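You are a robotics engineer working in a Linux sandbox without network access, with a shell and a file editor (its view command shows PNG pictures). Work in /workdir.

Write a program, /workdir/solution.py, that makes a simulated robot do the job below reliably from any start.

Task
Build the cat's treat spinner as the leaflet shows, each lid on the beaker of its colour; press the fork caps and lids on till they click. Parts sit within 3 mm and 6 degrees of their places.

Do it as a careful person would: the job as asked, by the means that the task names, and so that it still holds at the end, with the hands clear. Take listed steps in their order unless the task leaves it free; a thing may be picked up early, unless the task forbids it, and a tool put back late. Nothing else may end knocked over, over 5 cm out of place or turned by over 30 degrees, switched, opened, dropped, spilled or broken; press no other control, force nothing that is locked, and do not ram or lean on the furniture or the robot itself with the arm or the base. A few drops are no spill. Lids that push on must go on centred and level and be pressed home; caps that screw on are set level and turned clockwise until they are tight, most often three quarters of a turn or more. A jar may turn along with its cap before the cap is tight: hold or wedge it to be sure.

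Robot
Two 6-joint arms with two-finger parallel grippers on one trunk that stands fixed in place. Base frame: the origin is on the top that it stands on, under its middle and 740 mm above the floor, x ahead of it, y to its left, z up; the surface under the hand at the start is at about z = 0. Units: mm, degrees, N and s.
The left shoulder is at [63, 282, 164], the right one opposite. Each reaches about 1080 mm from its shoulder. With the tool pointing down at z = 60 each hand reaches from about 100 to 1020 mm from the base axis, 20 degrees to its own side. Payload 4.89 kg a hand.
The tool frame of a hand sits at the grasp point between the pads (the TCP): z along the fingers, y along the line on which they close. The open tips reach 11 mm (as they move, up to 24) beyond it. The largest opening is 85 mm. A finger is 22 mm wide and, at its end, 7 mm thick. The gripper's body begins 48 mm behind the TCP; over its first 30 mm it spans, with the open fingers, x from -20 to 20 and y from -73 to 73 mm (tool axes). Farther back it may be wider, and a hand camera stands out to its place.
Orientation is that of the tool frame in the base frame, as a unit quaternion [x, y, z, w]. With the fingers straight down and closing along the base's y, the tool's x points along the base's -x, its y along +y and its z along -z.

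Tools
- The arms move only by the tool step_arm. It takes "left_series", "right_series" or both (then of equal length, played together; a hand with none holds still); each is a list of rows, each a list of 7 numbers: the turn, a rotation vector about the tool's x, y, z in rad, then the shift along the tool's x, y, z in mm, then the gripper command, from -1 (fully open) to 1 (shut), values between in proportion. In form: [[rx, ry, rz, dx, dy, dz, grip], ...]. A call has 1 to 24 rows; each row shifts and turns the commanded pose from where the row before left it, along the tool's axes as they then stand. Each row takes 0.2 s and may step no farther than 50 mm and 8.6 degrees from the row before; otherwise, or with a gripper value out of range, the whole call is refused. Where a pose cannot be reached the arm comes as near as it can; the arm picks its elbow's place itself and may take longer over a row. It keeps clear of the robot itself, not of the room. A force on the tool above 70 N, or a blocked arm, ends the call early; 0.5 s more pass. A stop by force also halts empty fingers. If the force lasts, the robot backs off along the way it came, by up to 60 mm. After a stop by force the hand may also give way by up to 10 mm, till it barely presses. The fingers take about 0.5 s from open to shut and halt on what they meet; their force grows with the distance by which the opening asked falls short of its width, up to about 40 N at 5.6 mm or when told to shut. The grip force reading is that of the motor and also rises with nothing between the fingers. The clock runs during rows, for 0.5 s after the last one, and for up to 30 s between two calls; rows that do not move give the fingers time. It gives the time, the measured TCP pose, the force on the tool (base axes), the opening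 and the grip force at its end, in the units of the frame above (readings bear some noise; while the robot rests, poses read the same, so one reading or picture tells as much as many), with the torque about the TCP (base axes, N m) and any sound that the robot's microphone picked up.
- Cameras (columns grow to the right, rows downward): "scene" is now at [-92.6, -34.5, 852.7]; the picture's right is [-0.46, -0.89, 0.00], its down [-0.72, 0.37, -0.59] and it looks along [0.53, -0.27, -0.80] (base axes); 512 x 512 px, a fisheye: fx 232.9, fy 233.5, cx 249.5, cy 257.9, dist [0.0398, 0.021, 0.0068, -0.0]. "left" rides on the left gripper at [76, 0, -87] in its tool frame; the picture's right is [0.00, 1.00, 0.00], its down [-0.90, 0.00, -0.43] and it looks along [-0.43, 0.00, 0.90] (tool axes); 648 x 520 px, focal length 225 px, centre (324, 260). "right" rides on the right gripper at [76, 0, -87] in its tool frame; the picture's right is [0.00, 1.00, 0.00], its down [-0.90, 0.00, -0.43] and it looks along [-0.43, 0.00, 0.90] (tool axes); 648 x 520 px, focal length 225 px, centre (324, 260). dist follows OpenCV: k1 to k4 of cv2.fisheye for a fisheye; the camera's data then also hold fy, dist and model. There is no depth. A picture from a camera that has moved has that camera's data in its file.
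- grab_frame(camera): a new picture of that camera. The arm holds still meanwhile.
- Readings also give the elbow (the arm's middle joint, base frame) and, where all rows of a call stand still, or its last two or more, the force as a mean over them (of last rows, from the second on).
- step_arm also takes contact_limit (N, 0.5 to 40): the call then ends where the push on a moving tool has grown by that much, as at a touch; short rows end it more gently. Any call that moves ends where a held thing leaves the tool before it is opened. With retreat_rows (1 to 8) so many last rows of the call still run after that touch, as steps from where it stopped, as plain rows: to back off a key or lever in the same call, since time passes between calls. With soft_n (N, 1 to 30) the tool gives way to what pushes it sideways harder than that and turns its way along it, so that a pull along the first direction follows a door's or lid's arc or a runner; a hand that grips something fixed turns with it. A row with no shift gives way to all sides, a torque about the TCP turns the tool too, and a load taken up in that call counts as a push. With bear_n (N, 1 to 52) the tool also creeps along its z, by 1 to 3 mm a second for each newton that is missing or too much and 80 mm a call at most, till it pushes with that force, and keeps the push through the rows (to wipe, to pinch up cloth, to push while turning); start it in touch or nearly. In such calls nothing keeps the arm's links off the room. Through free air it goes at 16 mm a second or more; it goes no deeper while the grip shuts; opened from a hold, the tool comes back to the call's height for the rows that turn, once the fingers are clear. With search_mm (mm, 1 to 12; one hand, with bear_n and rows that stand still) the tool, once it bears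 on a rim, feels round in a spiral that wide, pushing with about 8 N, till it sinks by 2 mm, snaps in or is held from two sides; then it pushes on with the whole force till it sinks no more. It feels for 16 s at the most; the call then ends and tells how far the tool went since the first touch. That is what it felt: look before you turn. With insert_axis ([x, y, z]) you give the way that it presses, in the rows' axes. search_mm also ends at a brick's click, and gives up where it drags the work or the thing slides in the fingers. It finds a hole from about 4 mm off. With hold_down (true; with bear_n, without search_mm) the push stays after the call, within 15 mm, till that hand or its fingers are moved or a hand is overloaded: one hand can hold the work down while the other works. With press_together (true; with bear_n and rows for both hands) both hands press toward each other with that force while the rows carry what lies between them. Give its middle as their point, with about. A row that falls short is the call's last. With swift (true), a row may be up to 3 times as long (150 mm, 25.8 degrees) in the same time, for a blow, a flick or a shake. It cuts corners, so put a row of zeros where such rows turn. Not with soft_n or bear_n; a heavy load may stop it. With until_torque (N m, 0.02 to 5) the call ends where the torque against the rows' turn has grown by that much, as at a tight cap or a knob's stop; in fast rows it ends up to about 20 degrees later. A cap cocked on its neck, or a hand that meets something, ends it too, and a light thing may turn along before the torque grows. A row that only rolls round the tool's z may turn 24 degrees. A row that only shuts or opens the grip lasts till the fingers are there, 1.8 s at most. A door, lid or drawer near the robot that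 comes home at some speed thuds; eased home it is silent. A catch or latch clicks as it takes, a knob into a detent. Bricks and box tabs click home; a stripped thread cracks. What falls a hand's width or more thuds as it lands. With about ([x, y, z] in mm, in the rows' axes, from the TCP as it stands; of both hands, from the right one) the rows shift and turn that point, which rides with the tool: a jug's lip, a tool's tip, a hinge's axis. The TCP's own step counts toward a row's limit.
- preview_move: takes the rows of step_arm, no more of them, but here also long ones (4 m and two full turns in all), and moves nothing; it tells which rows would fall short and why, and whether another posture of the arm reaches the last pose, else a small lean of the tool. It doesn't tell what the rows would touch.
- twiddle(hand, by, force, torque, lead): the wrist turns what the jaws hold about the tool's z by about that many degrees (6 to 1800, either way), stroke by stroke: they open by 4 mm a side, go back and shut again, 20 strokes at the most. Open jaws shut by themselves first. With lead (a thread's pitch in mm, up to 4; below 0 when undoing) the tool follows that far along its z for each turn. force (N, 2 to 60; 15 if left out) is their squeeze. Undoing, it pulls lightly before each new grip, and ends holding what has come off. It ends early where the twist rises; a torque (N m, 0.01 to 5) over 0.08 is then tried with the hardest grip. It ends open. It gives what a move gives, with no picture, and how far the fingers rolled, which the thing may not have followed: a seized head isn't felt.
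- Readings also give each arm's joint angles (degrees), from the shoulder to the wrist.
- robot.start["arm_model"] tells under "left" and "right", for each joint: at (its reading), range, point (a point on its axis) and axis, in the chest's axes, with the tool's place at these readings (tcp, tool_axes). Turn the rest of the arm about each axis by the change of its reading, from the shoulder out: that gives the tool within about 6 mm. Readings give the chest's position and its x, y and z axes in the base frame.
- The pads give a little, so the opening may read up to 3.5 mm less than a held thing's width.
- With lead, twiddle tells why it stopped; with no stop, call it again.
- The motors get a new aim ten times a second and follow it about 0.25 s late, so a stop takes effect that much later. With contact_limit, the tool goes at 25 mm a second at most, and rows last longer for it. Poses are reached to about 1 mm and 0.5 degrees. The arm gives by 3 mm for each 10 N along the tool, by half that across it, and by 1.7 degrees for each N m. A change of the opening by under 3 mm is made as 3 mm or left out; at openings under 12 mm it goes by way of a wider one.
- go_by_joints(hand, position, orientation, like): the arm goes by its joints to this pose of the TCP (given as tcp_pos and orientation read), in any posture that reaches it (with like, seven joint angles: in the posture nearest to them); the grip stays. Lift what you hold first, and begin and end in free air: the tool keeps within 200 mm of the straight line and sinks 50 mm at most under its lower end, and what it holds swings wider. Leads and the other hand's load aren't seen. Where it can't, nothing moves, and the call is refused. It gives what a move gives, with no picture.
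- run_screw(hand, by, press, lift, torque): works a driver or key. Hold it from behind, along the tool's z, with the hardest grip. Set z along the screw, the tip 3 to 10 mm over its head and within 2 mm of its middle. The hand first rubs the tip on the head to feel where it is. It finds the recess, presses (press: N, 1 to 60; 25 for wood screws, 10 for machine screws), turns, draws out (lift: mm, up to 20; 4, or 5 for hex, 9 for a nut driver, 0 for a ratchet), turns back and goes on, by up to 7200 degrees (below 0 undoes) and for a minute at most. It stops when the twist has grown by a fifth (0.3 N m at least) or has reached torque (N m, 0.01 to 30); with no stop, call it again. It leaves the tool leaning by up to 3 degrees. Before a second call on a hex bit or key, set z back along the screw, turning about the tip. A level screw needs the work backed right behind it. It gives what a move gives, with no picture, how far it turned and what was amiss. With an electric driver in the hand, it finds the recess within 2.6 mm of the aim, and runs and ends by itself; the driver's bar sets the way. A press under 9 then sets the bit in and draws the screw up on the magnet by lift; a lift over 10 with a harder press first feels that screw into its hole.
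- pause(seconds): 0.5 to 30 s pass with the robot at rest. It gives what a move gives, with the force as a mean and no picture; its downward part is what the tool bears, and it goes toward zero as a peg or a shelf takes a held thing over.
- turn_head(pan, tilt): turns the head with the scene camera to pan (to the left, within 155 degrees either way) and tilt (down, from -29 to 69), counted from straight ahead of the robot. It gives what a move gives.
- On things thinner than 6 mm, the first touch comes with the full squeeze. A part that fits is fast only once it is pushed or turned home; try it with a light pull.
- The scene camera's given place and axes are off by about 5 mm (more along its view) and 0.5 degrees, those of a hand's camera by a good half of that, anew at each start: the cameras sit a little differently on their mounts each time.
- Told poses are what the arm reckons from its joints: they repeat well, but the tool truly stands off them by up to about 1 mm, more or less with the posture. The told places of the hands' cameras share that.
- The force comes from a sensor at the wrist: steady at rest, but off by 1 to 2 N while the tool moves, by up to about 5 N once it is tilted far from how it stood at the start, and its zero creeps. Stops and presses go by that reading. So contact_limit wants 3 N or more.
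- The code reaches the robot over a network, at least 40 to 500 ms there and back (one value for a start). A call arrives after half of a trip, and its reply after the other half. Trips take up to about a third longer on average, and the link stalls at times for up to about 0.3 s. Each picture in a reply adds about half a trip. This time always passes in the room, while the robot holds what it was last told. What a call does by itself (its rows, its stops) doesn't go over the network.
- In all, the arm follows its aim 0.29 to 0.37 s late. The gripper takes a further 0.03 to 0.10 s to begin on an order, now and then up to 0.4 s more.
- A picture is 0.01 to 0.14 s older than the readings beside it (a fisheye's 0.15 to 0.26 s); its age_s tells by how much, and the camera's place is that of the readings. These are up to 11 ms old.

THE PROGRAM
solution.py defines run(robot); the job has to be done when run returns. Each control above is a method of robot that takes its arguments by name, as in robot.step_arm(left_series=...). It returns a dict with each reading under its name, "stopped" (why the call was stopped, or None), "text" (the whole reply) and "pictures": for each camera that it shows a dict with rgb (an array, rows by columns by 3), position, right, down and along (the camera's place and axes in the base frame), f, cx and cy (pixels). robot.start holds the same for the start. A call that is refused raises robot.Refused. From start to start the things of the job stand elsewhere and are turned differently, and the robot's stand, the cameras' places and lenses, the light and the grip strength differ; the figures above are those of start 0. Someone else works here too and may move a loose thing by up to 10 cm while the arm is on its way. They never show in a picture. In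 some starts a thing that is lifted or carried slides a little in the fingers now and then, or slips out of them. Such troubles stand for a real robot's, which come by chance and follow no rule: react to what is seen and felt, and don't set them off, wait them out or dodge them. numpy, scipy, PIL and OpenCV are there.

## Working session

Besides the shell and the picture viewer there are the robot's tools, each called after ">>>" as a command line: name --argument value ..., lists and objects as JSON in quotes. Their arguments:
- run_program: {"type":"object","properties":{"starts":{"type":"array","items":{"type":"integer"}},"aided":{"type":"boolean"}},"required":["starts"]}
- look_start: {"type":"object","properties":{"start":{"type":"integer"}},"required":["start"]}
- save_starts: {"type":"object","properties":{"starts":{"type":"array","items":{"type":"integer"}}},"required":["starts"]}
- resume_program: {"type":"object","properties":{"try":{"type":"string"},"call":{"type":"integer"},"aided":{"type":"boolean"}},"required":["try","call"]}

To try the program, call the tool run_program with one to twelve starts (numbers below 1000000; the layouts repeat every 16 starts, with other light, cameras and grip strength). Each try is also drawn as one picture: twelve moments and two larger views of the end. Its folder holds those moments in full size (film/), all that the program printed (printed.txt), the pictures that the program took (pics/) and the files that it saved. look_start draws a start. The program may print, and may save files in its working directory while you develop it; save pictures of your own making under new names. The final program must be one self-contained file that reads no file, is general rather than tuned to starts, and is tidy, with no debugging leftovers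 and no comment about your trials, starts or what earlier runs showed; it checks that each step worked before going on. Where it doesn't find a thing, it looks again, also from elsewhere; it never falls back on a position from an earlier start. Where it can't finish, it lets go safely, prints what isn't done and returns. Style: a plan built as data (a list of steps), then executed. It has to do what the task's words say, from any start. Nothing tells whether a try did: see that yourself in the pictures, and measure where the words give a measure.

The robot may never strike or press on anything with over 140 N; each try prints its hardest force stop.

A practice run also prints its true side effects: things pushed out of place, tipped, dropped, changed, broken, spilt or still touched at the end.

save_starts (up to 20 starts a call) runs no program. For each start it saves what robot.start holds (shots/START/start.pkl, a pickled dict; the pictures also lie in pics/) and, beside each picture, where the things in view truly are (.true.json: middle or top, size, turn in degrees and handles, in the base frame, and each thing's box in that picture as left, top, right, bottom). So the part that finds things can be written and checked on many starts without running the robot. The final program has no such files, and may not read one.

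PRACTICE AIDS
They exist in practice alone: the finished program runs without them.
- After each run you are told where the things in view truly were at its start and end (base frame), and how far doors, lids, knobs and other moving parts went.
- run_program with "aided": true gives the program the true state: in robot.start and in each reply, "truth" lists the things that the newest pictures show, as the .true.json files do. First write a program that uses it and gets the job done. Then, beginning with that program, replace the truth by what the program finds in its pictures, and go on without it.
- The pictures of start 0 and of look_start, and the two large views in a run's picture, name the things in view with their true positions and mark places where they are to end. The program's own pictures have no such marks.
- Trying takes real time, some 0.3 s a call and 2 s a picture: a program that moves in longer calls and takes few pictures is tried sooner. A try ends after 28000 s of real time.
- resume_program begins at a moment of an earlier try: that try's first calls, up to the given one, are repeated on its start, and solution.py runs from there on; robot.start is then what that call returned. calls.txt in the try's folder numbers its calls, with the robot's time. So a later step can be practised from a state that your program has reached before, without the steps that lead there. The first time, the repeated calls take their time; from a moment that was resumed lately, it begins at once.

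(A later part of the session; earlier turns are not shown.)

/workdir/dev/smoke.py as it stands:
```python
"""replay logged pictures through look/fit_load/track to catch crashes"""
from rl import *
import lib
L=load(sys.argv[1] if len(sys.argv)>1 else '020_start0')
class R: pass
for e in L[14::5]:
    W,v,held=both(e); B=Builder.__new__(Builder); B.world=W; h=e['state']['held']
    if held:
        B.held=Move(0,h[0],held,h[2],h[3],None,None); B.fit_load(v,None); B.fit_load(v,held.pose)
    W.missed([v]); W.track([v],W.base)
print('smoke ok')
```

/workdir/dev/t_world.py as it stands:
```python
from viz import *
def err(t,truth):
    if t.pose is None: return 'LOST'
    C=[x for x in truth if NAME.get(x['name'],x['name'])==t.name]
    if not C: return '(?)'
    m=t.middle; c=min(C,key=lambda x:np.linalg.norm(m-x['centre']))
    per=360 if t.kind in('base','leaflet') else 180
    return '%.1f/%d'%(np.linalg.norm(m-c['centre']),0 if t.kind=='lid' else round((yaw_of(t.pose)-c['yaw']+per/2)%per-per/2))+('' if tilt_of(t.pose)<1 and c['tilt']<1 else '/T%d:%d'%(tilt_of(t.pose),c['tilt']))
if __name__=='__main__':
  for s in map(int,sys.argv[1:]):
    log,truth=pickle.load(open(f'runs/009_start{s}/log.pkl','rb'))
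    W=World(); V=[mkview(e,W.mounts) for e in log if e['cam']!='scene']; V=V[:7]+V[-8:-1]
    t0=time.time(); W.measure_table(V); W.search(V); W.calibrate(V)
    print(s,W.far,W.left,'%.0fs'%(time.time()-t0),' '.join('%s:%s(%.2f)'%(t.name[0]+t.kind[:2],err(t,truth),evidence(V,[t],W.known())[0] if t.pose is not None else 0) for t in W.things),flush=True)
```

```bash
cd /workdir && cat dev/build.py dev/x_log.py dev/t_surv.py && ls runs | tail -20 && timeout 300 python3 dev/smoke.py 2>&1 | tail -5; timeout 250 python3 dev/t_plan.py 3 2>&1 | tail -5
```

```text
import sys,glob
parts=[open(f).read().rstrip('\n') for f in sorted(glob.glob('/workdir/dev/src/*.py'))]
open('/workdir/dev/lib.py','w').write('\n\n\n'.join(parts)+'\n')
parts+=[open(f).read().rstrip('\n') for f in sys.argv[1:]]
open('/workdir/solution.py','w').write('\n\n\n'.join(parts)+'\n')
import pickle,time,copy,traceback
_B=Builder; _run=run; LOG=[]; TXT=[]; T0=time.time()
NAME={'spinner base':'base','treat trough':'trough','fork cap':'cap'}
def say(*a): TXT.append(' '.join(str(x) for x in a))
def r1(x): return np.round(np.asarray(x,float),1).tolist()
_print=print
def print(*a): say('!!',*a); _print(*a)
class Spy:
    def __init__(s,robot): s.r=robot; s.start=robot.start; s.Refused=robot.Refused; s.n=0; s.last=robot.start
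    def __getattr__(s,name):
        f=getattr(s.r,name)
        def g(**k):
            r=f(**k); s.n+=1
            if name!='preview_move': s.last=r
            if name=='step_arm' and (r['stopped'] or r.get('heard') or 'out of reach' in r['text']):
                h='left' if 'left_series' in k else 'right'
                st=str(r['stopped']); st='touch' if 'as much as was asked' in st else st[:200]
                say('    .' if st=='touch' and not r.get('heard') else '    *',s.n,[(a,b) for a,b in k.items() if 'series' not in a and a!='insert_axis'],st,r.get('heard') or '','F',r[h+'_force'],'w',r[h+'_grip_width'], r['text'][-300:] if 'out of reach' in r['text'] else '')
            if name=='preview_move' and 'fall short' in r['text']: say('    preview',r['text'][:300])
            return r
        return g
def terr(t,truth):
    if t.pose is None or not truth: return None
    C=[x for x in truth if NAME.get(x['name'],x['name'])==t.name]
    if not C: return None
    c=min(C,key=lambda x:np.linalg.norm(t.middle-x['centre']))
    return r1(t.middle-c['centre']),0 if t.kind=='lid' else r1((yaw_of(t.pose)-c['yaw']+90)%180-90),r1(tilt_of(t.pose)),c['tilt']
class Builder(_B):
    tag=''
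    def __init__(s,robot): _B.__init__(s,robot); s.spy=robot; global BB; BB=s
    def state(s):
        W=s.world; h=s.held
        return dict(poses=[None if t.pose is None else t.pose.copy() for t in W.things],seats=[t.seat for t in W.things],mounts=dict(W.mounts),far=W.far,left=W.left,held=h and (h.hand,W.things.index(h.thing),h.grasp,h.width),pans=dict(s.planner.parked),opening=dict(s.rig.opening))
    def look(s,hand,**k):
        st=s.state(); pic=[]; f=s.rig.picture
        s.rig.picture=lambda h:(pic.append(f(h)),pic[0])[1]
        try: v=_B.look(s,hand,**k)
        finally:
            del s.rig.picture
            p=dict(pic[0]); p['rgb']=cv2.imencode('.png',p['rgb'])[1]
            LOG.append(dict(cam=hand,name=s.tag,call=s.spy.n,pic=p,poses={h:s.rig.pose(h) for h in HANDS},opening={h:s.rig.width(h) for h in HANDS},truth=s.spy.last.get('truth'),state=st))
        s.truth=s.spy.last.get('truth'); return v
    def fit_load(s,view,r):
        g=s.held.grasp; _B.fit_load(s,view,r); t=s.held.thing
        say('   load' if r is None else '   ref ',len(LOG),r1(untwist(g@inverse(s.held.grasp))),'ev %.2f/%d'%evidence([view],[t],s.world.known()),terr(t,s.spy.last.get('truth')) or '')
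    def survey(s):
        s.tag='survey'; _B.survey(s); T=[x for e in LOG for x in e['truth'] or []]
        say('survey',len(LOG),'t=%d'%(time.time()-T0),s.world.far,s.world.left,{h:r1(untwist(m)) for h,m in s.world.mounts.items()},'lost',[t.name for t in s.world.lost()])
        if T: say('  ',[(t.name,terr(t,T)) for t in s.world.known() if terr(t,T) and np.abs(terr(t,T)[0]).max()>1.5])
    def examine(s,place):
        s.tag='examine'; say(' examine',r1(place),'pic',len(LOG),'call',s.spy.n); return _B.examine(s,place)
    def build_in(s,step):
        say('STEP',step.part,'call',s.spy.n,'pic',len(LOG),'t=%d'%(time.time()-T0)); STATES[s.spy.n]=s.state(); _B.build_in(s,step)
    def take(s,m):
        s.tag='take'; tool=m.thing.pose@m.grasp; p=m.thing.middle
        say(' take',m.thing.name,r1(p),m.hand,'cost %.1f'%m.cost,'tilt %d/%d'%(angle_between(tool[:3,2],-UP),angle_between(m.grasp[:3,2],-UP)),'park',m.park,'relay '+str(r1(m.goal[:3,3])) if m.goal is not None else '')
        _B.take(s,m); say('   took: moved',r1((m.thing.middle-p)[:2]),'w',s.rig.width(m.hand))
    def aim(s,views,step,spin):
        p=s.world.base.pose; g=_B.aim(s,views,step,spin); b=s.world.base
        say('   aim base',r1(untwist(inverse(p)@b.pose)),'ev %.2f/%d'%evidence(views[-1:],s.world.group(b),s.world.known()),'host',r1((g-b.pose@step.seat)[:2,3]),terr(b,s.truth) or ''); return g
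    def insert(s,step): s.tag='insert'; return _B.insert(s,step)
    def lower(s,goal,depth,force):
        z=_B.lower(s,goal,depth,force); say('   lower',force,'->',r1((s.held.thing.pose-goal)[:3,3]),'clicks',s.rig.clicks); return z
    def release(s):
        s.tag='after'; t=s.held.thing; v=_B.release(s); say('   released',terr(t,s.truth) or ''); return v
    def press(s,t): say('   PRESS'); return _B.press(s,t)
STATES={}
_fit=fit
def fit(views,bodies,scene,*a,**k):
    p=bodies[0].things[0].pose if bodies else None; r=_fit(views,bodies,scene,*a,**k)
    if bodies and bodies[0].slack is IN_SEAT:
        t=bodies[0].things[0]; say('   sits',t.name,r1(untwist(inverse(p)@t.pose)),'ev %.2f/%d'%evidence(views,[t],scene))
    return r
def run(robot):
    try: _run(Spy(robot))
    except Exception: print(traceback.format_exc()[-900:])
    finally:
        say('END t=%d'%(time.time()-T0),'calls',BB.spy.n,'pics',len(LOG),'simtime',BB.rig.reply['time'])
        open('trace.txt','w').write('\n'.join(TXT)+'\n'); pickle.dump((LOG,STATES),open('log.pkl','wb'))
"""replay the survey of traced runs offline"""
from rl import *
from t_world import err
import resource
for run in sys.argv[1:]:
    L=[e for e in load(run) if e['name']=='survey']; T=list({(x['name'],*x['centre']):x for e in L for x in e['truth'] or []}.values())
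    W=World(); t0=time.time(); V=[view(e,W) for e in L[:8]]; W.measure_table(V); W.search(V,passes=[(SURE,False)]); t1=time.time()
    V+=[view(e,W) for e in L[8:14]]; W.calibrate(V); W.search(V); W.calibrate(V)
    print(run,'%.0f+%.0fs'%(t1-t0,time.time()-t1),'MB',resource.getrusage(0).ru_maxrss>>10,' '.join('%s:%s(%.2f)'%(t.name[0]+t.kind[:2],err(t,T),evidence(V,[t],W.known())[0] if t.pose is not None else 0) for t in W.things),flush=True)
026_start15
027_start13
028_start1
028_start13
028_start14
028_start15
028_start4
028_start5
028_start6
028_start7
029_start0
029_start2
030_start101
030_start102
030_start104
030_start105
030_start106
030_start107
030_start108
030_start111
smoke ok
3 6s rows 1408 | tt l | uu l | uu l | uu l30 | uu l | rb l | yb r | bb r | cc r | cc r | cc r | cc l | rl r | yl r | bl l15
```

```bash
cd /workdir/dev && cat rl.py | head -40; (timeout 550 python3 t_surv.py 030_start111 030_start101 028_start1 028_start13 030_start107 > /tmp/a.txt 2>&1 &) ; timeout 550 python3 t_surv.py 028_start15 028_start4 028_start14 030_start104 030_start108 > /tmp/b.txt 2>&1; sleep 20; cat /tmp/a.txt /tmp/b.txt
```

```text
"""read traced runs"""
from viz import *
import glob
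def load(run):
    LOG,ST=pickle.load(open(f'/workdir/runs/{run}/log.pkl','rb')); return LOG
def ortho(p): return None if p is None else frame(Rotation.from_matrix(p[:3,:3]).as_matrix(),p[:3,3])
def restore(e):
    st=e['state']; W=World(); W.mounts.update(st['mounts']); W.far,W.left=st['far'],st['left']; W.measured=W.far<1500
    for t,p,s in zip(W.things,st['poses'],st['seats']): t.pose,t.seat=ortho(p),s
    return W
def view(e,W):
    p=dict(e['pic']); p['rgb']=cv2.imdecode(p['rgb'],1)
    caps=MAST+[c for h in HANDS for c in arm_capsules(h,ortho(e['poses'][h]),e['opening'][h])[:9 if h==e['cam'] else None]]
    v=View(p,e['cam'],W.mounts,e['opening'][e['cam']],caps)
    if W.measured: v.keep_to_table(*W.bounds())
    return v
def both(e):
    W=restore(e); v=view(e,W); h=e['state']['held']; held=None
    if h and h[0]==e['cam']: held=W.things[h[1]]; held.pose=ortho(v.tool@inverse(h[2]))
    return W,v,held
def tpose(t,truth):
    C=[x for x in truth if NAME.get(x['name'],x['name'])==t.name]; c=min(C,key=lambda x:np.linalg.norm(t.middle-x['centre'])); return c
def rgb(e): return cv2.imdecode(e['pic']['rgb'],1)
030_start111 7+8s MB 294 bba:0.6/0(0.85) lle:(?)(0.77) ttr:3.5/0(0.87) rli:0.5/0(0.81) yli:1.0/0(0.80) bli:4.9/0(0.77) rbe:1.7/-1(0.73) ybe:1.0/0(0.69) bbe:0.9/-1(0.64) uup:1.6/1(0.91) uup:0.8/0(0.86) uup:1.7/-1(0.85) uup:1.9/-1(0.81) cca:1.2/0(0.93) cca:1.6/0(0.96) cca:1.7/-1(0.89) cca:1.0/1(0.91)
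030_start101 9+7s MB 318 bba:1.3/0(0.96) lle:3.2/0(0.66) ttr:0.7/0(0.91) rli:1.5/0(0.93) yli:1.5/0(0.81) bli:2.0/0(0.90) rbe:1.0/0(0.77) ybe:0.6/0(0.75) bbe:2.2/0(0.77) uup:1.2/1(0.93) uup:1.0/0(0.90) uup:1.0/0(0.85) uup:0.9/0(0.82) cca:1.1/0(0.97) cca:1.2/-1(0.94) cca:1.5/0(0.95) cca:1.2/1(0.93)
028_start1 9+27s MB 362 bba:1.2/0(0.97) lle:(?)(0.40) ttr:2.3/0(0.81) rli:0.4/0(0.93) yli:2.0/0(0.82) bli:0.2/0(0.91) rbe:0.0/-1(0.79) ybe:0.3/0(0.72) bbe:0.7/0(0.75) uup:0.8/0(0.86) uup:0.5/0(0.89) uup:1.4/1/T79:80(0.91) uup:2.3/0/T89:90(0.79) cca:1.3/0(0.96) cca:0.8/0(0.91) cca:1.4/0(0.93) cca:1.3/1(0.87)
028_start13 8+9s MB 362 bba:0.8/0(0.96) lle:(?)(0.76) ttr:1.0/-1(0.90) rli:0.6/0(0.90) yli:0.6/0(0.87) bli:0.8/0(0.90) rbe:0.8/0(0.77) ybe:0.4/0(0.67) bbe:0.4/-1(0.73) uup:0.9/-1(0.95) uup:1.4/1(0.87) uup:1.4/0(0.80) uup:0.8/0(0.69) cca:1.2/-1(0.98) cca:1.6/-1(0.95) cca:1.3/0(0.95) cca:1.4/0(0.96)
030_start107 9+6s MB 362 bba:1.2/0(0.97) lle:(?)(0.64) ttr:0.7/0(0.90) rli:1.6/0(0.77) yli:1.8/0(0.88) bli:2.1/0(0.92) rbe:1.5/0(0.73) ybe:1.9/0(0.77) bbe:2.4/0(0.77) uup:0.9/0(0.91) uup:0.9/0(0.89) uup:0.6/0(0.90) uup:1.0/2(0.81) cca:1.0/0(0.95) cca:1.0/0(0.95) cca:1.0/0(0.94) cca:1.3/0(0.92)
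028_start15 8+9s MB 295 bba:1.3/-1(0.91) lle:(?)(0.73) ttr:1.7/0(0.85) rli:2.3/0(0.83) yli:2.6/0(0.81) bli:0.6/0(0.75) rbe:3.1/0(0.74) ybe:2.4/0(0.68) bbe:3.9/-2(0.70) uup:0.7/0(0.92) uup:0.7/0(0.87) uup:1.1/1(0.86) uup:0.9/-1(0.83) cca:0.9/0(0.95) cca:0.8/0(0.96) cca:1.4/-1(0.92) cca:0.7/0(0.91)
028_start4 8+7s MB 329 bba:0.9/0(0.96) lle:3.4/0(0.92) ttr:0.2/-1(0.88) rli:0.5/0(0.93) yli:0.4/0(0.88) bli:0.5/0(0.88) rbe:0.9/-1(0.75) ybe:0.3/-1(0.65) bbe:0.5/0(0.73) uup:1.4/0(0.82) uup:0.5/1(0.81) uup:1.0/-1(0.79) uup:1.5/0(0.75) cca:1.0/0(0.95) cca:1.1/-1(0.86) cca:0.8/0(0.84) cca:1.0/0(0.85)
028_start14 8+6s MB 329 bba:1.1/0(0.97) lle:(?)(0.68) ttr:0.7/0(0.91) rli:1.0/0(0.90) yli:1.5/0(0.90) bli:1.7/0(0.97) rbe:2.0/0(0.77) ybe:1.7/0(0.70) bbe:1.4/0(0.71) uup:0.8/0(0.88) uup:0.7/0(0.85) uup:0.8/0(0.88) uup:0.5/-1(0.77) cca:0.9/1(0.97) cca:1.1/1(0.97) cca:1.0/0(0.94) cca:0.8/-1(0.93)
030_start104 13+9s MB 329 bba:2.2/0(0.93) lle:1.3/0(0.95) ttr:1.7/-1(0.90) rli:2.1/0(0.73) yli:1.5/0(0.75) bli:1.5/0(0.96) rbe:1.6/0(0.75) ybe:2.0/0(0.68) bbe:1.7/1(0.77) uup:1.6/0(0.88) uup:1.5/-1(0.79) uup:0.9/0(0.78) uup:1.2/0(0.76) cca:1.7/0(0.95) cca:1.4/-1(0.96) cca:1.4/0(0.94) cca:1.6/0(0.95)
030_start108 9+10s MB 353 bba:0.7/0(0.97) lle:1.9/0(0.52) ttr:1.5/0(0.88) rli:0.5/0(0.90) yli:0.4/0(0.88) bli:1.3/0(0.97) rbe:0.8/0(0.78) ybe:1.5/0(0.69) bbe:1.2/0(0.76) uup:1.6/0(0.84) uup:1.8/0(0.89) uup:1.8/-1(0.87) uup:2.1/0(0.77) cca:1.2/0(0.97) cca:1.7/0(0.97) cca:2.0/1(0.97) cca:1.5/0(0.94)
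```

```bash
cd /workdir && python3 dev/build.py dev/x_log.py
```

```text
(no output)
```

>>> run_program --starts '[127,112,113,114,115,125,126,119]'

```text
start 127: the program ran to its end; ended at 753 s after 479 calls; force stops 0; side effects: none; picture: runs/031_start127/film.png
truly, at the start (base frame, mm): spinner base middle [65.0, -155.0, 14.0], turned 178.0 degrees; treat trough middle [372.0, 310.0, 11.0], turned -149.0 degrees; upright middle [311.0, -171.0, 57.0], turned 63.0 degrees; upright middle [429.0, 95.0, 57.0], turned 177.0 degrees; upright middle [344.0, 177.0, 57.0], turned 158.0 degrees; upright middle [162.0, 207.0, 57.0], turned 75.0 degrees; red beaker middle [337.0, -457.0, 40.0], turned -9.0 degrees; yellow beaker middle [167.0, -318.0, 40.0], turned -19.0 degrees; blue beaker middle [160.0, -663.0, 40.0], turned 110.0 degrees; fork cap middle [36.0, 173.0, 9.0], turned -6.0 degrees; fork cap middle [127.0, 15.0, 9.0], turned -111.0 degrees; fork cap middle [309.0, -111.0, 9.0], turned -79.0 degrees; fork cap middle [344.0, -55.0, 9.0], turned 21.0 degrees; yellow lid middle [269.0, -553.0, 8.0], turned 41.0 degrees; blue lid middle [12.0, -668.0, 8.0], turned 114.0 degrees; leaflet middle [504.0, -255.0, 133.0], turned -90.0 degrees
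truly, at the end (base frame, mm): spinner base middle [65.0, -155.0, 14.0], turned 178.0 degrees; treat trough middle [67.0, -109.0, 31.0], turned 177.0 degrees; upright middle [-65.0, -179.0, 66.0], turned 178.0 degrees; upright middle [192.0, -190.0, 66.0], turned 177.0 degrees; upright middle [21.0, -183.0, 66.0], turned 178.0 degrees; upright middle [107.0, -186.0, 66.0], turned 178.0 degrees; red beaker middle [149.0, -188.0, 91.0], turned -3.0 degrees; yellow beaker middle [65.0, -184.0, 91.0], turned -2.0 degrees; blue beaker middle [-22.0, -180.0, 91.0], turned 178.0 degrees; fork cap middle [107.0, -186.0, 125.0], turned -2.0 degrees; fork cap middle [-65.0, -179.0, 125.0], turned -2.0 degrees; fork cap middle [21.0, -183.0, 125.0], turned 177.0 degrees; fork cap middle [192.0, -190.0, 125.0], turned -3.0 degrees; red lid middle [149.0, -188.0, 131.0], turned 65.0 degrees; yellow lid middle [65.0, -184.0, 131.0], turned 106.0 degrees; blue lid middle [-22.0, -180.0, 131.0], turned -116.0 degrees
red beaker: things are not as they were round the red beaker

start 112: the program ran to its end; ended at 557 s after 411 calls; force stops 0; side effects: none; picture: runs/031_start112/film.png
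truly, at the start (base frame, mm): spinner base middle [291.0, -66.0, 14.0], turned -89.0 degrees; treat trough middle [119.0, 198.0, 11.0], turned -25.0 degrees; upright middle [418.0, 67.0, 57.0], turned 41.0 degrees; upright middle [138.0, 38.0, 57.0], turned 168.0 degrees; upright middle [288.0, 281.0, 57.0], turned -159.0 degrees; upright middle [412.0, 353.0, 57.0], turned -90.0 degrees; red beaker middle [479.0, -146.0, 40.0], turned -104.0 degrees; yellow beaker middle [410.0, -460.0, 40.0], turned -51.0 degrees; blue beaker middle [345.0, -327.0, 40.0], turned -115.0 degrees; fork cap middle [448.0, 203.0, 9.0], turned -128.0 degrees; fork cap middle [354.0, 194.0, 9.0], turned 160.0 degrees; fork cap middle [645.0, 190.0, 9.0], turned -85.0 degrees; fork cap middle [313.0, 334.0, 9.0], turned 164.0 degrees; red lid middle [440.0, -269.0, 8.0], turned 72.0 degrees; yellow lid middle [149.0, -287.0, 8.0], turned 90.0 degrees; blue lid middle [219.0, -389.0, 8.0], turned -44.0 degrees
truly, at the end (base frame, mm): spinner base middle [291.0, -66.0, 14.0], turned -89.0 degrees; treat trough middle [245.0, -68.0, 31.0], turned -89.0 degrees; upright middle [322.0, -109.0, 66.0], turned -89.0 degrees; upright middle [320.0, -22.0, 66.0], turned 91.0 degrees; upright middle [318.0, 64.0, 66.0], turned 91.0 degrees; upright middle [324.0, -195.0, 66.0], turned -89.0 degrees; red beaker middle [320.0, 20.0, 91.0], turned -89.0 degrees; yellow beaker middle [322.0, -67.0, 91.0], turned 91.0 degrees; blue beaker middle [323.0, -153.0, 91.0], turned -89.0 degrees; fork cap middle [318.0, 64.0, 125.0], turned -88.0 degrees; fork cap middle [320.0, -22.0, 125.0], turned -89.0 degrees; fork cap middle [324.0, -195.0, 125.0], turned -89.0 degrees; fork cap middle [322.0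, -109.0, 125.0], turned -89.0 degrees; red lid middle [320.0, 20.0, 131.0], turned 39.0 degrees; yellow lid middle [322.0, -67.0, 131.0], turned 128.0 degrees; blue lid middle [323.0, -153.0, 131.0], turned 11.0 degrees
trough: things are not as they were round the trough

start 113: the program ran to its end; ended at 704 s after 491 calls; force stops 0; side effects: none; picture: runs/031_start113/film.png
truly, at the start (base frame, mm): spinner base middle [302.0, -45.0, 14.0], turned -92.0 degrees; treat trough middle [280.0, 287.0, 11.0], turned -90.0 degrees; upright middle [412.0, 194.0, 57.0], turned -175.0 degrees; upright middle [147.0, 185.0, 15.0], turned -151.0 degrees; upright middle [212.0, 233.0, 21.0], turned 180.0 degrees; upright middle [463.0, -8.0, 57.0], turned 34.0 degrees; red beaker middle [429.0, -278.0, 40.0], turned -3.0 degrees; yellow beaker middle [455.0, -151.0, 40.0], turned -69.0 degrees; blue beaker middle [324.0, -391.0, 40.0], turned 166.0 degrees; fork cap middle [125.0, 27.0, 9.0], turned -94.0 degrees; fork cap middle [406.0, 392.0, 9.0], turned -69.0 degrees; fork cap middle [376.0, 274.0, 9.0], turned -119.0 degrees; fork cap middle [503.0, 58.0, 9.0], turned 8.0 degrees; red lid middle [334.0, -305.0, 8.0], turned 163.0 degrees; yellow lid middle [86.0, -184.0, 8.0], turned -18.0 degrees; blue lid middle [453.0, -374.0, 8.0], turned -133.0 degrees
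truly, at the end (base frame, mm): spinner base middle [302.0, -45.0, 14.0], turned -92.0 degrees; treat trough middle [256.0, -44.0, 31.0], turned -92.0 degrees; upright middle [334.0, -3.0, 66.0], turned -92.0 degrees; upright middle [329.0, -174.0, 66.0], turned -92.0 degrees; upright middle [331.0, -88.0, 66.0], turned -92.0 degrees; upright middle [336.0, 84.0, 66.0], turned 88.0 degrees; red beaker middle [335.0, 39.0, 91.0], turned 88.0 degrees; yellow beaker middle [333.0, -46.0, 91.0], turned 88.0 degrees; blue beaker middle [330.0, -131.0, 91.0], turned -92.0 degrees; fork cap middle [334.0, -3.0, 125.0], turned -92.0 degrees; fork cap middle [329.0, -174.0, 125.0], turned -92.0 degrees; fork cap middle [336.0, 84.0, 125.0], turned -91.0 degrees; fork cap middle [331.0, -89.0, 125.0], turned 88.0 degrees; red lid middle [335.0, 39.0, 131.0], turned -79.0 degrees; yellow lid middle [333.0, -46.0, 131.0], turned -31.0 degrees; blue lid middle [330.0, -131.0, 131.0], turned -37.0 degrees
trough: the fingers did not close on the upright as they should
red lid: things are not as they were round the red lid

start 114: the program ran to its end; ended at 694 s after 438 calls; force stops 0; side effects: none; picture: runs/031_start114/film.png
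truly, at the start (base frame, mm): spinner base middle [334.0, -48.0, 14.0], turned -94.0 degrees; treat trough middle [396.0, 245.0, 11.0], turned -96.0 degrees; upright middle [508.0, 350.0, 57.0], turned 119.0 degrees; upright middle [144.0, 215.0, 57.0], turned 26.0 degrees; upright middle [489.0, 67.0, 57.0], turned 11.0 degrees; upright middle [496.0, 136.0, 57.0], turned 145.0 degrees; red beaker middle [436.0, -426.0, 40.0], turned -179.0 degrees; blue beaker middle [478.0, -547.0, 40.0], turned -156.0 degrees; fork cap middle [226.0, 278.0, 9.0], turned 31.0 degrees; fork cap middle [141.0, -64.0, 9.0], turned -172.0 degrees; fork cap middle [515.0, 467.0, 9.0], turned -131.0 degrees; red lid middle [87.0, -201.0, 8.0], turned 53.0 degrees; yellow lid middle [320.0, -377.0, 8.0], turned 130.0 degrees; blue lid middle [387.0, -273.0, 8.0], turned 25.0 degrees; leaflet middle [647.0, -32.0, 133.0], turned -88.0 degrees
truly, at the end (base frame, mm): spinner base middle [334.0, -48.0, 14.0], turned -94.0 degrees; treat trough middle [289.0, -45.0, 31.0], turned -94.0 degrees; upright middle [356.0, -179.0, 66.0], turned 86.0 degrees; upright middle [362.0, -93.0, 66.0], turned -94.0 degrees; upright middle [368.0, -7.0, 66.0], turned -94.0 degrees; upright middle [373.0, 79.0, 66.0], turned 87.0 degrees; red beaker middle [371.0, 36.0, 91.0], turned -94.0 degrees; yellow beaker middle [365.0, -51.0, 91.0], turned -94.0 degrees; blue beaker middle [359.0, -136.0, 91.0], turned -93.0 degrees; fork cap middle [368.0, -7.0, 125.0], turned -94.0 degrees; fork cap middle [373.0, 79.0, 125.0], turned -93.0 degrees; fork cap middle [362.0, -93.0, 125.0], turned 86.0 degrees; fork cap middle [356.0, -179.0, 125.0], turned -94.0 degrees; red lid middle [371.0, 36.0,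 131.0], turned 42.0 degrees; yellow lid middle [365.0, -51.0, 131.0], turned 101.0 degrees; blue lid middle [359.0, -136.0, 131.0], turned -37.0 degrees

start 115: the program ran to its end; ended at 606 s after 405 calls; force stops 0; side effects: none; picture: runs/031_start115/film.png
truly, at the start (base frame, mm): spinner base middle [310.0, -45.0, 14.0], turned -178.0 degrees; treat trough middle [416.0, 145.0, 11.0], turned 179.0 degrees; upright middle [283.0, 285.0, 57.0], turned 20.0 degrees; upright middle [513.0, 422.0, 57.0], turned 79.0 degrees; red beaker middle [346.0, -272.0, 40.0], turned -68.0 degrees; yellow beaker middle [494.0, -490.0, 40.0], turned -37.0 degrees; blue beaker middle [156.0, -227.0, 40.0], turned -43.0 degrees; fork cap middle [275.0, 173.0, 9.0], turned 163.0 degrees; fork cap middle [464.0, 346.0, 9.0], turned 66.0 degrees; fork cap middle [403.0, 247.0, 9.0], turned -172.0 degrees; fork cap middle [455.0, 458.0, 9.0], turned 67.0 degrees; yellow lid middle [250.0, -231.0, 8.0], turned 7.0 degrees; blue lid middle [231.0, -445.0, 8.0], turned 53.0 degrees; leaflet middle [636.0, -98.0, 133.0], turned -92.0 degrees
truly, at the end (base frame, mm): spinner base middle [310.0, -45.0, 14.0], turned -178.0 degrees; treat trough middle [309.0, 1.0, 31.0], turned -179.0 degrees; upright middle [440.0, -71.0, 66.0], turned 2.0 degrees; upright middle [354.0, -74.0, 66.0], turned 1.0 degrees; upright middle [268.0, -76.0, 66.0], turned -178.0 degrees; upright middle [182.0, -79.0, 66.0], turned 1.0 degrees; red beaker middle [398.0, -72.0, 91.0], turned 2.0 degrees; yellow beaker middle [311.0, -75.0, 91.0], turned 2.0 degrees; blue beaker middle [225.0, -78.0, 91.0], turned 2.0 degrees; fork cap middle [440.0, -71.0, 125.0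], turned -178.0 degrees; fork cap middle [354.0, -74.0, 125.0], turned 2.0 degrees; fork cap middle [268.0, -76.0, 125.0], turned -178.0 degrees; fork cap middle [182.0, -79.0, 125.0], turned 2.0 degrees; red lid middle [398.0, -72.0, 131.0], turned -55.0 degrees; yellow lid middle [311.0, -75.0, 131.0], turned -2.0 degrees; blue lid middle [225.0, -78.0, 131.0], turned 17.0 degrees

start 125: the program ran to its end; ended at 615 s after 474 calls; force stops 0; side effects: none; picture: runs/031_start125/film.png
truly, at the start (base frame, mm): spinner base middle [240.0, 32.0, 14.0], turned 146.0 degrees; treat trough middle [284.0, 556.0, 11.0], turned 154.0 degrees; upright middle [508.0, 467.0, 57.0], turned -145.0 degrees; upright middle [212.0, 244.0, 57.0], turned 39.0 degrees; upright middle [543.0, 413.0, 57.0], turned -55.0 degrees; upright middle [151.0, 264.0, 57.0], turned 21.0 degrees; red beaker middle [203.0, -309.0, 40.0], turned 123.0 degrees; yellow beaker middle [572.0, -154.0, 40.0], turned -91.0 degrees; blue beaker middle [584.0, -269.0, 40.0], turned 156.0 degrees; fork cap middle [450.0, 287.0, 9.0], turned 151.0 degrees; fork cap middle [292.0, 425.0, 9.0], turned -121.0 degrees; fork cap middle [267.0, 343.0, 9.0], turned 2.0 degrees; fork cap middle [185.0, 352.0, 9.0], turned -124.0 degrees; red lid middle [256.0, -190.0, 8.0], turned 77.0 degrees; yellow lid middle [368.0, -188.0, 8.0], turned 99.0 degrees; blue lid middle [415.0, -352.0, 8.0], turned -82.0 degrees
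truly, at the end (base frame, mm): spinner base middle [239.0, 32.0, 14.0], turned 146.0 degrees; treat trough middle [265.0, 70.0, 31.0], turned 146.0 degrees; upright middle [330.0, -65.0, 66.0], turned 146.0 degrees; upright middle [259.0, -18.0, 66.0], turned -34.0 degrees; upright middle [187.0, 30.0, 66.0], turned -34.0 degrees; upright middle [115.0, 77.0, 66.0], turned 146.0 degrees; red beaker middle [295.0, -41.0, 91.0], turned 147.0 degrees; yellow beaker middle [222.0, 6.0, 91.0], turned -34.0 degrees; blue beaker middle [151.0, 53.0, 91.0], turned 147.0 degrees; fork cap middle [330.0, -65.0, 125.0], turned 147.0 degrees; fork cap middle [187.0, 30.0, 125.0], turned 147.0 degrees; fork cap middle [259.0, -18.0, 125.0], turned -33.0 degrees; fork cap middle [115.0, 77.0, 125.0], turned 146.0 degrees; red lid middle [295.0, -41.0, 131.0], turned 103.0 degrees; yellow lid middle [222.0, 6.0, 131.0], turned 123.0 degrees; blue lid middle [151.0, 53.0, 131.0], turned -59.0 degrees
trough: the trough stuck 3 mm above its seat

start 126: the program ran to its end; ended at 597 s after 412 calls; force stops 0; side effects: none; picture: runs/031_start126/film.png
truly, at the start (base frame, mm): spinner base middle [262.0, 70.0, 14.0], turned -89.0 degrees; treat trough middle [340.0, 542.0, 11.0], turned 176.0 degrees; upright middle [583.0, 412.0, 57.0], turned 37.0 degrees; upright middle [392.0, 200.0, 57.0], turned 140.0 degrees; upright middle [469.0, 54.0, 57.0], turned -129.0 degrees; upright middle [200.0, 306.0, 57.0], turned -171.0 degrees; red beaker middle [260.0, -455.0, 40.0], turned -39.0 degrees; yellow beaker middle [183.0, -191.0, 40.0], turned 176.0 degrees; blue beaker middle [445.0, -305.0, 40.0], turned -48.0 degrees; fork cap middle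 [370.0, 290.0, 9.0], turned 54.0 degrees; fork cap middle [372.0, 384.0, 9.0], turned 1.0 degrees; fork cap middle [460.0, 424.0, 9.0], turned 125.0 degrees; red lid middle [425.0, -158.0, 8.0], turned -117.0 degrees; yellow lid middle [151.0, -313.0, 8.0], turned -128.0 degrees; blue lid middle [246.0, -313.0, 8.0], turned -23.0 degrees; leaflet middle [622.0, -28.0, 133.0], turned -90.0 degrees
truly, at the end (base frame, mm): spinner base middle [262.0, 70.0, 14.0], turned -89.0 degrees; treat trough middle [217.0, 69.0, 31.0], turned 92.0 degrees; upright middle [290.0, 200.0, 66.0], turned -89.0 degrees; upright middle [292.0, 114.0, 66.0], turned 91.0 degrees; upright middle [294.0, 28.0, 66.0], turned 91.0 degrees; upright middle [295.0, -58.0, 66.0], turned -89.0 degrees; red beaker middle [291.0, 158.0, 91.0], turned -89.0 degrees; yellow beaker middle [293.0, 71.0, 91.0], turned -88.0 degrees; blue beaker middle [295.0, -15.0, 91.0], turned 91.0 degrees; fork cap middle [294.0, 27.0, 125.0], turned 91.0 degrees; fork cap middle [290.0, 200.0, 125.0], turned -89.0 degrees; fork cap middle [295.0, -58.0, 125.0], turned 91.0 degrees; fork cap middle [292.0, 114.0, 125.0], turned 91.0 degrees; red lid middle [291.0, 158.0, 131.0], turned -46.0 degrees; yellow lid middle [293.0, 71.0, 131.0], turned -91.0 degrees; blue lid middle [295.0, -15.0, 131.0], turned -51.0 degrees

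start 119: the program ran to its end; ended at 706 s after 463 calls; force stops 0; side effects: none; picture: runs/031_start119/film.png
truly, at the start (base frame, mm): spinner base middle [230.0, -121.0, 14.0], turned 84.0 degrees; treat trough middle [404.0, 191.0, 11.0], turned -97.0 degrees; upright middle [289.0, 139.0, 57.0], turned -10.0 degrees; upright middle [270.0, 339.0, 57.0], turned 170.0 degrees; upright middle [255.0, 287.0, 57.0], turned -83.0 degrees; upright middle [314.0, 410.0, 57.0], turned -36.0 degrees; red beaker middle [396.0, -231.0, 40.0], turned -56.0 degrees; yellow beaker middle [389.0, -368.0, 40.0], turned 82.0 degrees; blue beaker middle [429.0, -491.0, 40.0], turned -105.0 degrees; fork cap middle [202.0, 142.0, 9.0], turned -68.0 degrees; fork cap middle [518.0, 270.0, 9.0], turned 142.0 degrees; fork cap middle [405.0, 41.0, 9.0], turned -48.0 degrees; fork cap middle [48.0, 238.0, 9.0], turned 8.0 degrees; red lid middle [428.0, -121.0, 8.0], turned -23.0 degrees; yellow lid middle [340.0, -512.0, 8.0], turned 5.0 degrees; blue lid middle [201.0, -394.0, 8.0], turned -147.0 degrees
truly, at the end (base frame, mm): spinner base middle [230.0, -121.0, 14.0], turned 84.0 degrees; treat trough middle [276.0, -125.0, 31.0], turned -96.0 degrees; upright middle [205.0, -75.0, 66.0], turned 84.0 degrees; upright middle [186.0, -246.0, 66.0], turned -96.0 degrees; upright middle [195.0, -160.0, 66.0], turned -96.0 degrees; upright middle [214.0, 10.0, 66.0], turned -96.0 degrees; red beaker middle [191.0, -203.0, 91.0], turned 84.0 degrees; yellow beaker middle [200.0, -118.0, 91.0], turned 83.0 degrees; blue beaker middle [209.0, -34.0, 91.0], turned 84.0 degrees; fork cap middle [205.0, -75.0, 125.0], turned -95.0 degrees; fork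 cap middle [214.0, 10.0, 125.0], turned -96.0 degrees; fork cap middle [195.0, -161.0, 125.0], turned 84.0 degrees; fork cap middle [187.0, -246.0, 125.0], turned -96.0 degrees; red lid middle [191.0, -203.0, 131.0], turned 47.0 degrees; yellow lid middle [200.0, -118.0, 131.0], turned 20.0 degrees; blue lid middle [209.0, -34.0, 131.0], turned -85.0 degrees
yellow beaker: things are not as they were round the yellow beaker
cap: the cap stuck 6 mm above its seat
cap: the right arm has no way to [ 12. 232. 154.]
yellow lid: the yellow lid is not in the fingers
yellow lid: the left arm has no way to [ 197. -122.  212.]
```

```bash
cd /workdir; for s in 127 112 113 114 115 125 126 119; do echo "== $s snaps: $(grep -c snap runs/031_start$s/trace.txt) press: $(grep -c PRESS runs/031_start$s/trace.txt) $(grep END runs/031_start$s/trace.txt)"; grep -E "^    \*" runs/031_start$s/trace.txt | grep -v snap | cut -c1-230; done; ls runs/031_start119 runs/031_start119/film
```

```text
== 127 snaps: 7 press: 0 END t=774 calls 479 pics 125 simtime 752.8
== 112 snaps: 7 press: 1 END t=580 calls 411 pics 110 simtime 556.7
== 113 snaps: 7 press: 2 END t=728 calls 491 pics 135 simtime 704.3
== 114 snaps: 7 press: 2 END t=686 calls 438 pics 113 simtime 693.9
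    * 435 [] stopped in row 4 (left hand): the held thing left the tool; the commanded pose is now the measured one  F [-0.1, -0.6, -1.2] w 30.0 
== 115 snaps: 7 press: 2 END t=618 calls 405 pics 104 simtime 605.7
== 125 snaps: 7 press: 2 END t=666 calls 474 pics 120 simtime 614.6
    * 98 [('bear_n', 10), ('search_mm', 4)] stopped in row 3 (left hand): it sank and bears again, or is held from two sides; the commanded pose is now the measured one  F [0.2, 0.2, -0.1] w 49.9 
== 126 snaps: 7 press: 0 END t=604 calls 412 pics 109 simtime 596.8
== 119 snaps: 7 press: 2 END t=749 calls 463 pics 118 simtime 705.6
    * 321 [] None  F [-0.3, -0.6, 0.8] w 50.9 d as far as the arm can: row 3 (row 3: the arm would meet the robot's body; short by 8.0 mm and 7.0 degrees)
    * 369 [] stopped in row 4 (left hand): the held thing left the tool; the commanded pose is now the measured one  F [-1.3, 0.0, 1.6] w 44.8 
runs/031_start119:
calls.txt
film
film.png
log.pkl
pics
printed.txt
solution.py
trace.txt

runs/031_start119/film:
00_0s.png
01_34s.png
02_67s.png
03_105s.png
04_136s.png
05_169s.png
06_214s.png
07_270s.png
08_332s.png
09_461s.png
10_574s.png
11_706s.png
```

View /workdir/runs/031_start119/film.png

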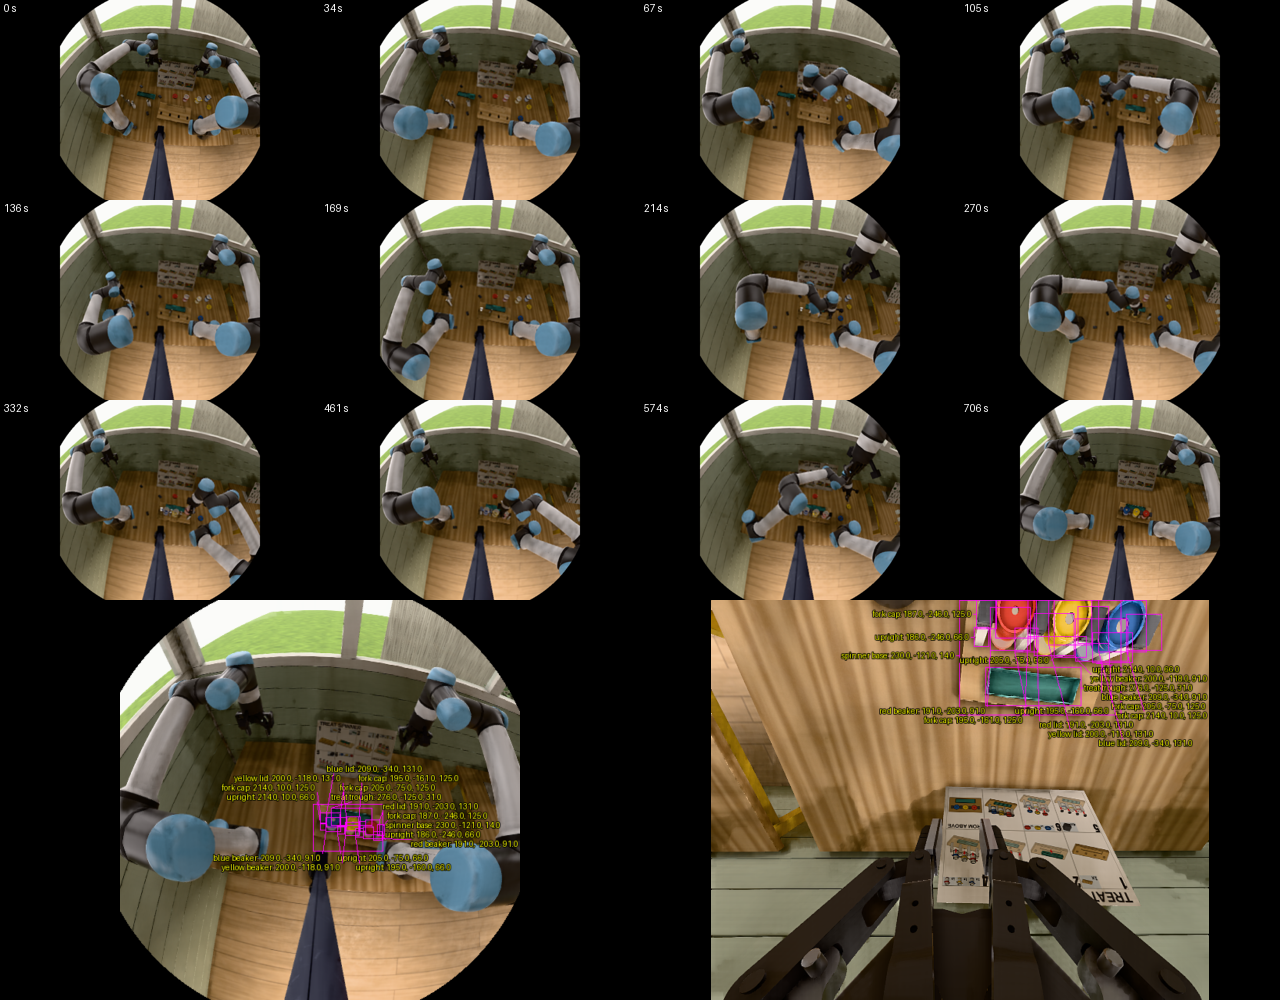

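```bash
cd /workdir && sed -n '/^STEP cap/,$p' runs/031_start119/trace.txt | cut -c1-200 | grep -v "^   aim\|^    \. " | head -120
```

```text
STEP cap call 237 pic 68 t=360
 take cap [201.9, 141.3, 8.5] right cost 0.3 tilt 0/0 park (-25, 360, 400) 
   ref  70 [0.4, 0.0, 0.2, -0.0, 0.0, 0.0] ev 0.92/24 
   took: moved [0.9, 0.3] w 36.8
   load 71 [0.0, -0.0, 0.0, -0.0, -0.0, 0.0] ev 0.84/24 
   load 72 [0.0, -0.0, -0.5, 0.0, 0.0, -0.0] ev 0.73/24 
   lower 6 -> [0.9, 0.3, 0.6] clicks 0
    * 257 [('contact_limit', 24)] touch snap F [-0.4, -1.0, 1.6] w 36.8 
   lower 24 -> [0.5, 0.0, -0.6] clicks 1
   released 
STEP cap call 260 pic 74 t=389
 take cap [518.1, 269.1, 8.5] right cost 0.4 tilt 0/0 park (-25, 360, 400) 
   ref  76 [0.3, -0.0, 0.5, -0.0, -0.0, 0.0] ev 0.92/24 
   took: moved [1.5, 0.5] w 37.1
   load 77 [-0.0, 0.0, -0.1, 0.0, 0.0, 0.0] ev 0.92/24 
   load 78 [-0.0, -0.0, -0.2, 0.0, 0.0, 0.0] ev 0.73/24 
   lower 6 -> [0.2, 0.8, 5.9] clicks 0
!! cap: the cap stuck 6 mm above its seat
   load 79 [-0.0, -0.0, 0.1, 0.0, 0.0, 0.0] ev 0.92/24 
   load 80 [0.0, 0.0, -0.2, 0.0, -0.0, 0.0] ev 0.84/24 
   lower 6 -> [0.2, 0.7, 0.4] clicks 0
    * 291 [('contact_limit', 24)] None snap F [-1.0, -1.1, 23.2] w 36.8 
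   lower 24 -> [0.6, 0.8, -0.8] clicks 1
   released 
STEP cap call 295 pic 82 t=458
 take cap [405.4, 41.2, 8.5] right cost 0.5 tilt 0/0 park (-25, 360, 400) 
   ref  84 [0.3, -0.0, 0.4, 0.0, -0.0, 0.0] ev 0.92/24 
   took: moved [1.4, 0.0] w 36.8
   load 85 [-0.0, 0.0, -2.1, 0.0, 0.0, 0.0] ev 0.89/18 
   load 86 [0.0, -0.0, -0.3, 0.0, -0.0, 0.0] ev 0.72/26 
   lower 6 -> [-0.5, 0.9, 0.3] clicks 0
    * 315 [('contact_limit', 24)] touch snap F [0.3, -0.9, 2.0] w 36.8 
   lower 24 -> [-0.3, 0.2, -1.0] clicks 1
   released 
STEP cap call 318 pic 88 t=489
 take cap [47.9, 237.3, 8.5] right cost 3.6 tilt 14/14 park (-50, 360, 400) 
    * 321 [] None  F [-0.3, -0.6, 0.8] w 50.9 d as far as the arm can: row 3 (row 3: the arm would meet the robot's body; short by 8.0 mm and 7.0 degrees)
right joints allow a turn about the tool's z of: [160.0, -180.0]
chest position: [0.1, -0.1, 164.1]
chest axes: [[1.0, 0.0, 0.0], [0.0, 1.0, 0.0], [0.0, 0.0, 1.0]]
head pan, tilt: [6.1, 61.5]
!! cap: the right arm has no way to [ 12. 232. 154.]
 take cap [47.9, 237.3, 8.5] left cost 5.8 tilt 44/45 park (30, 230, 580) 
   ref  90 [2.0, -0.0, -0.1, -0.0, -0.0, 0.0] ev 0.77/28 
   took: moved [-0.3, 1.1] w 37.1
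   load 91 [-0.1, 0.0, -3.3, -0.0, 0.1, 0.0] ev 0.93/30 
   load 92 [-0.0, 0.0, 0.0, -0.0, 0.1, 0.0] ev 0.86/30 
   lower 6 -> [-0.1, -0.3, -3.0] clicks 0
   lower 24 -> [1.0, -0.9, -3.3] clicks 0
   released 
   sits cap [-0.4, 0.1, -0.5, -0.1, 0.4, -0.3] ev 0.93/48
   PRESS
    * 354 [('contact_limit', 25)] touch snap F [-0.1, -0.6, 2.4] w 12.2 
STEP yellow lid call 355 pic 94 t=560
 take yellow lid [341.2, -512.2, 8.0] left cost 3.5 tilt 29/29 park (30, 230, 580) 
   ref  96 [-0.6, -0.4, -0.4, 0.0, 0.0, 0.0] ev 0.92/23 
   took: moved [-3.5, -0.6] w 57.0
    * 369 [] stopped in row 4 (left hand): the held thing left the tool; the commanded pose is now the measured one  F [-1.3, 0.0, 1.6] w 44.8 
!! yellow lid: the yellow lid is not in the fingers
 examine [337.3, -512.2, 148.1] pic 97 call 369
 take yellow lid [339.2, -507.0, 8.0] left cost 3.1 tilt 30/29 park (30, 230, 580) 
   ref  102 [-0.9, -0.4, -0.0, 0.0, -0.0, 0.0] ev 0.92/24 
   took: moved [-0.3, -0.4] w 57.0
!! yellow lid: the left arm has no way to [ 197. -122.  212.]
   load 103 [-0.0, 0.0, 0.4, -0.0, 0.0, 0.0] ev 0.89/24 
   load 104 [-0.0, 0.0, 0.3, -0.0, 0.0, 0.0] ev 0.85/22 
   lower 6 -> [0.2, -0.9, 2.8] clicks 0
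    * 401 [('contact_limit', 24)] None snap F [-2.5, 0.1, 23.5] w 57.0 
   lower 24 -> [0.9, -0.4, -0.4] clicks 1
   released 
STEP blue lid call 405 pic 106 t=653
 take blue lid [198.5, -394.6, 8.0] left cost 2.2 tilt 14/14 park (0, 230, 580) 
   ref  108 [0.6, 0.4, -0.7, 0.0, -0.0, -0.0] ev 0.74/16 
   took: moved [1.2, -0.5] w 56.3
   load 109 [-0.0, -0.0, -0.0, 0.0, -0.0, -0.0] ev 0.86/19 
   load 110 [0.0, -0.0, 0.0, -0.0, 0.0, -0.0] ev 0.79/14 
   lower 6 -> [0.6, -0.6, 7.7] clicks 0
    * 428 [('bear_n', 24), ('search_mm', 4)] stopped in row 3 (left hand): it sank and bears again, or is held from two sides; the commanded pose is now the measured one snap F [-1.1, 0.6, 3.7] w 56.0
   released 
STEP red lid call 432 pic 112 t=704
 take red lid [428.3, -121.6, 8.0] right cost 0.6 tilt 0/0 park (-50, 360, 400) 
   ref  114 [-0.5, -0.4, -0.6, -0.0, -0.0, -0.0] ev 0.79/28 
   took: moved [0.4, 0.8] w 57.0
   load 115 [-0.0, 0.0, -0.0, 0.0, -0.0, -0.0] ev 0.83/22 
   load 116 [-0.0, 0.0, -0.0, 0.0, -0.0, -0.0] ev 0.84/20 
   lower 6 -> [-0.0, 0.9, 5.3] clicks 0
   lower 24 -> [1.2, 0.5, -3.0] clicks 0
   released 
   sits red lid [0.3, -0.5, 2.5, -0.1, -0.0, -0.0] ev 0.83/35
   PRESS
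    * 460 [('contact_limit', 25)] None snap F [-0.8, -1.5, 18.6] w 27.2 
END t=749 calls 463 pics 118 simtime 705.6
```

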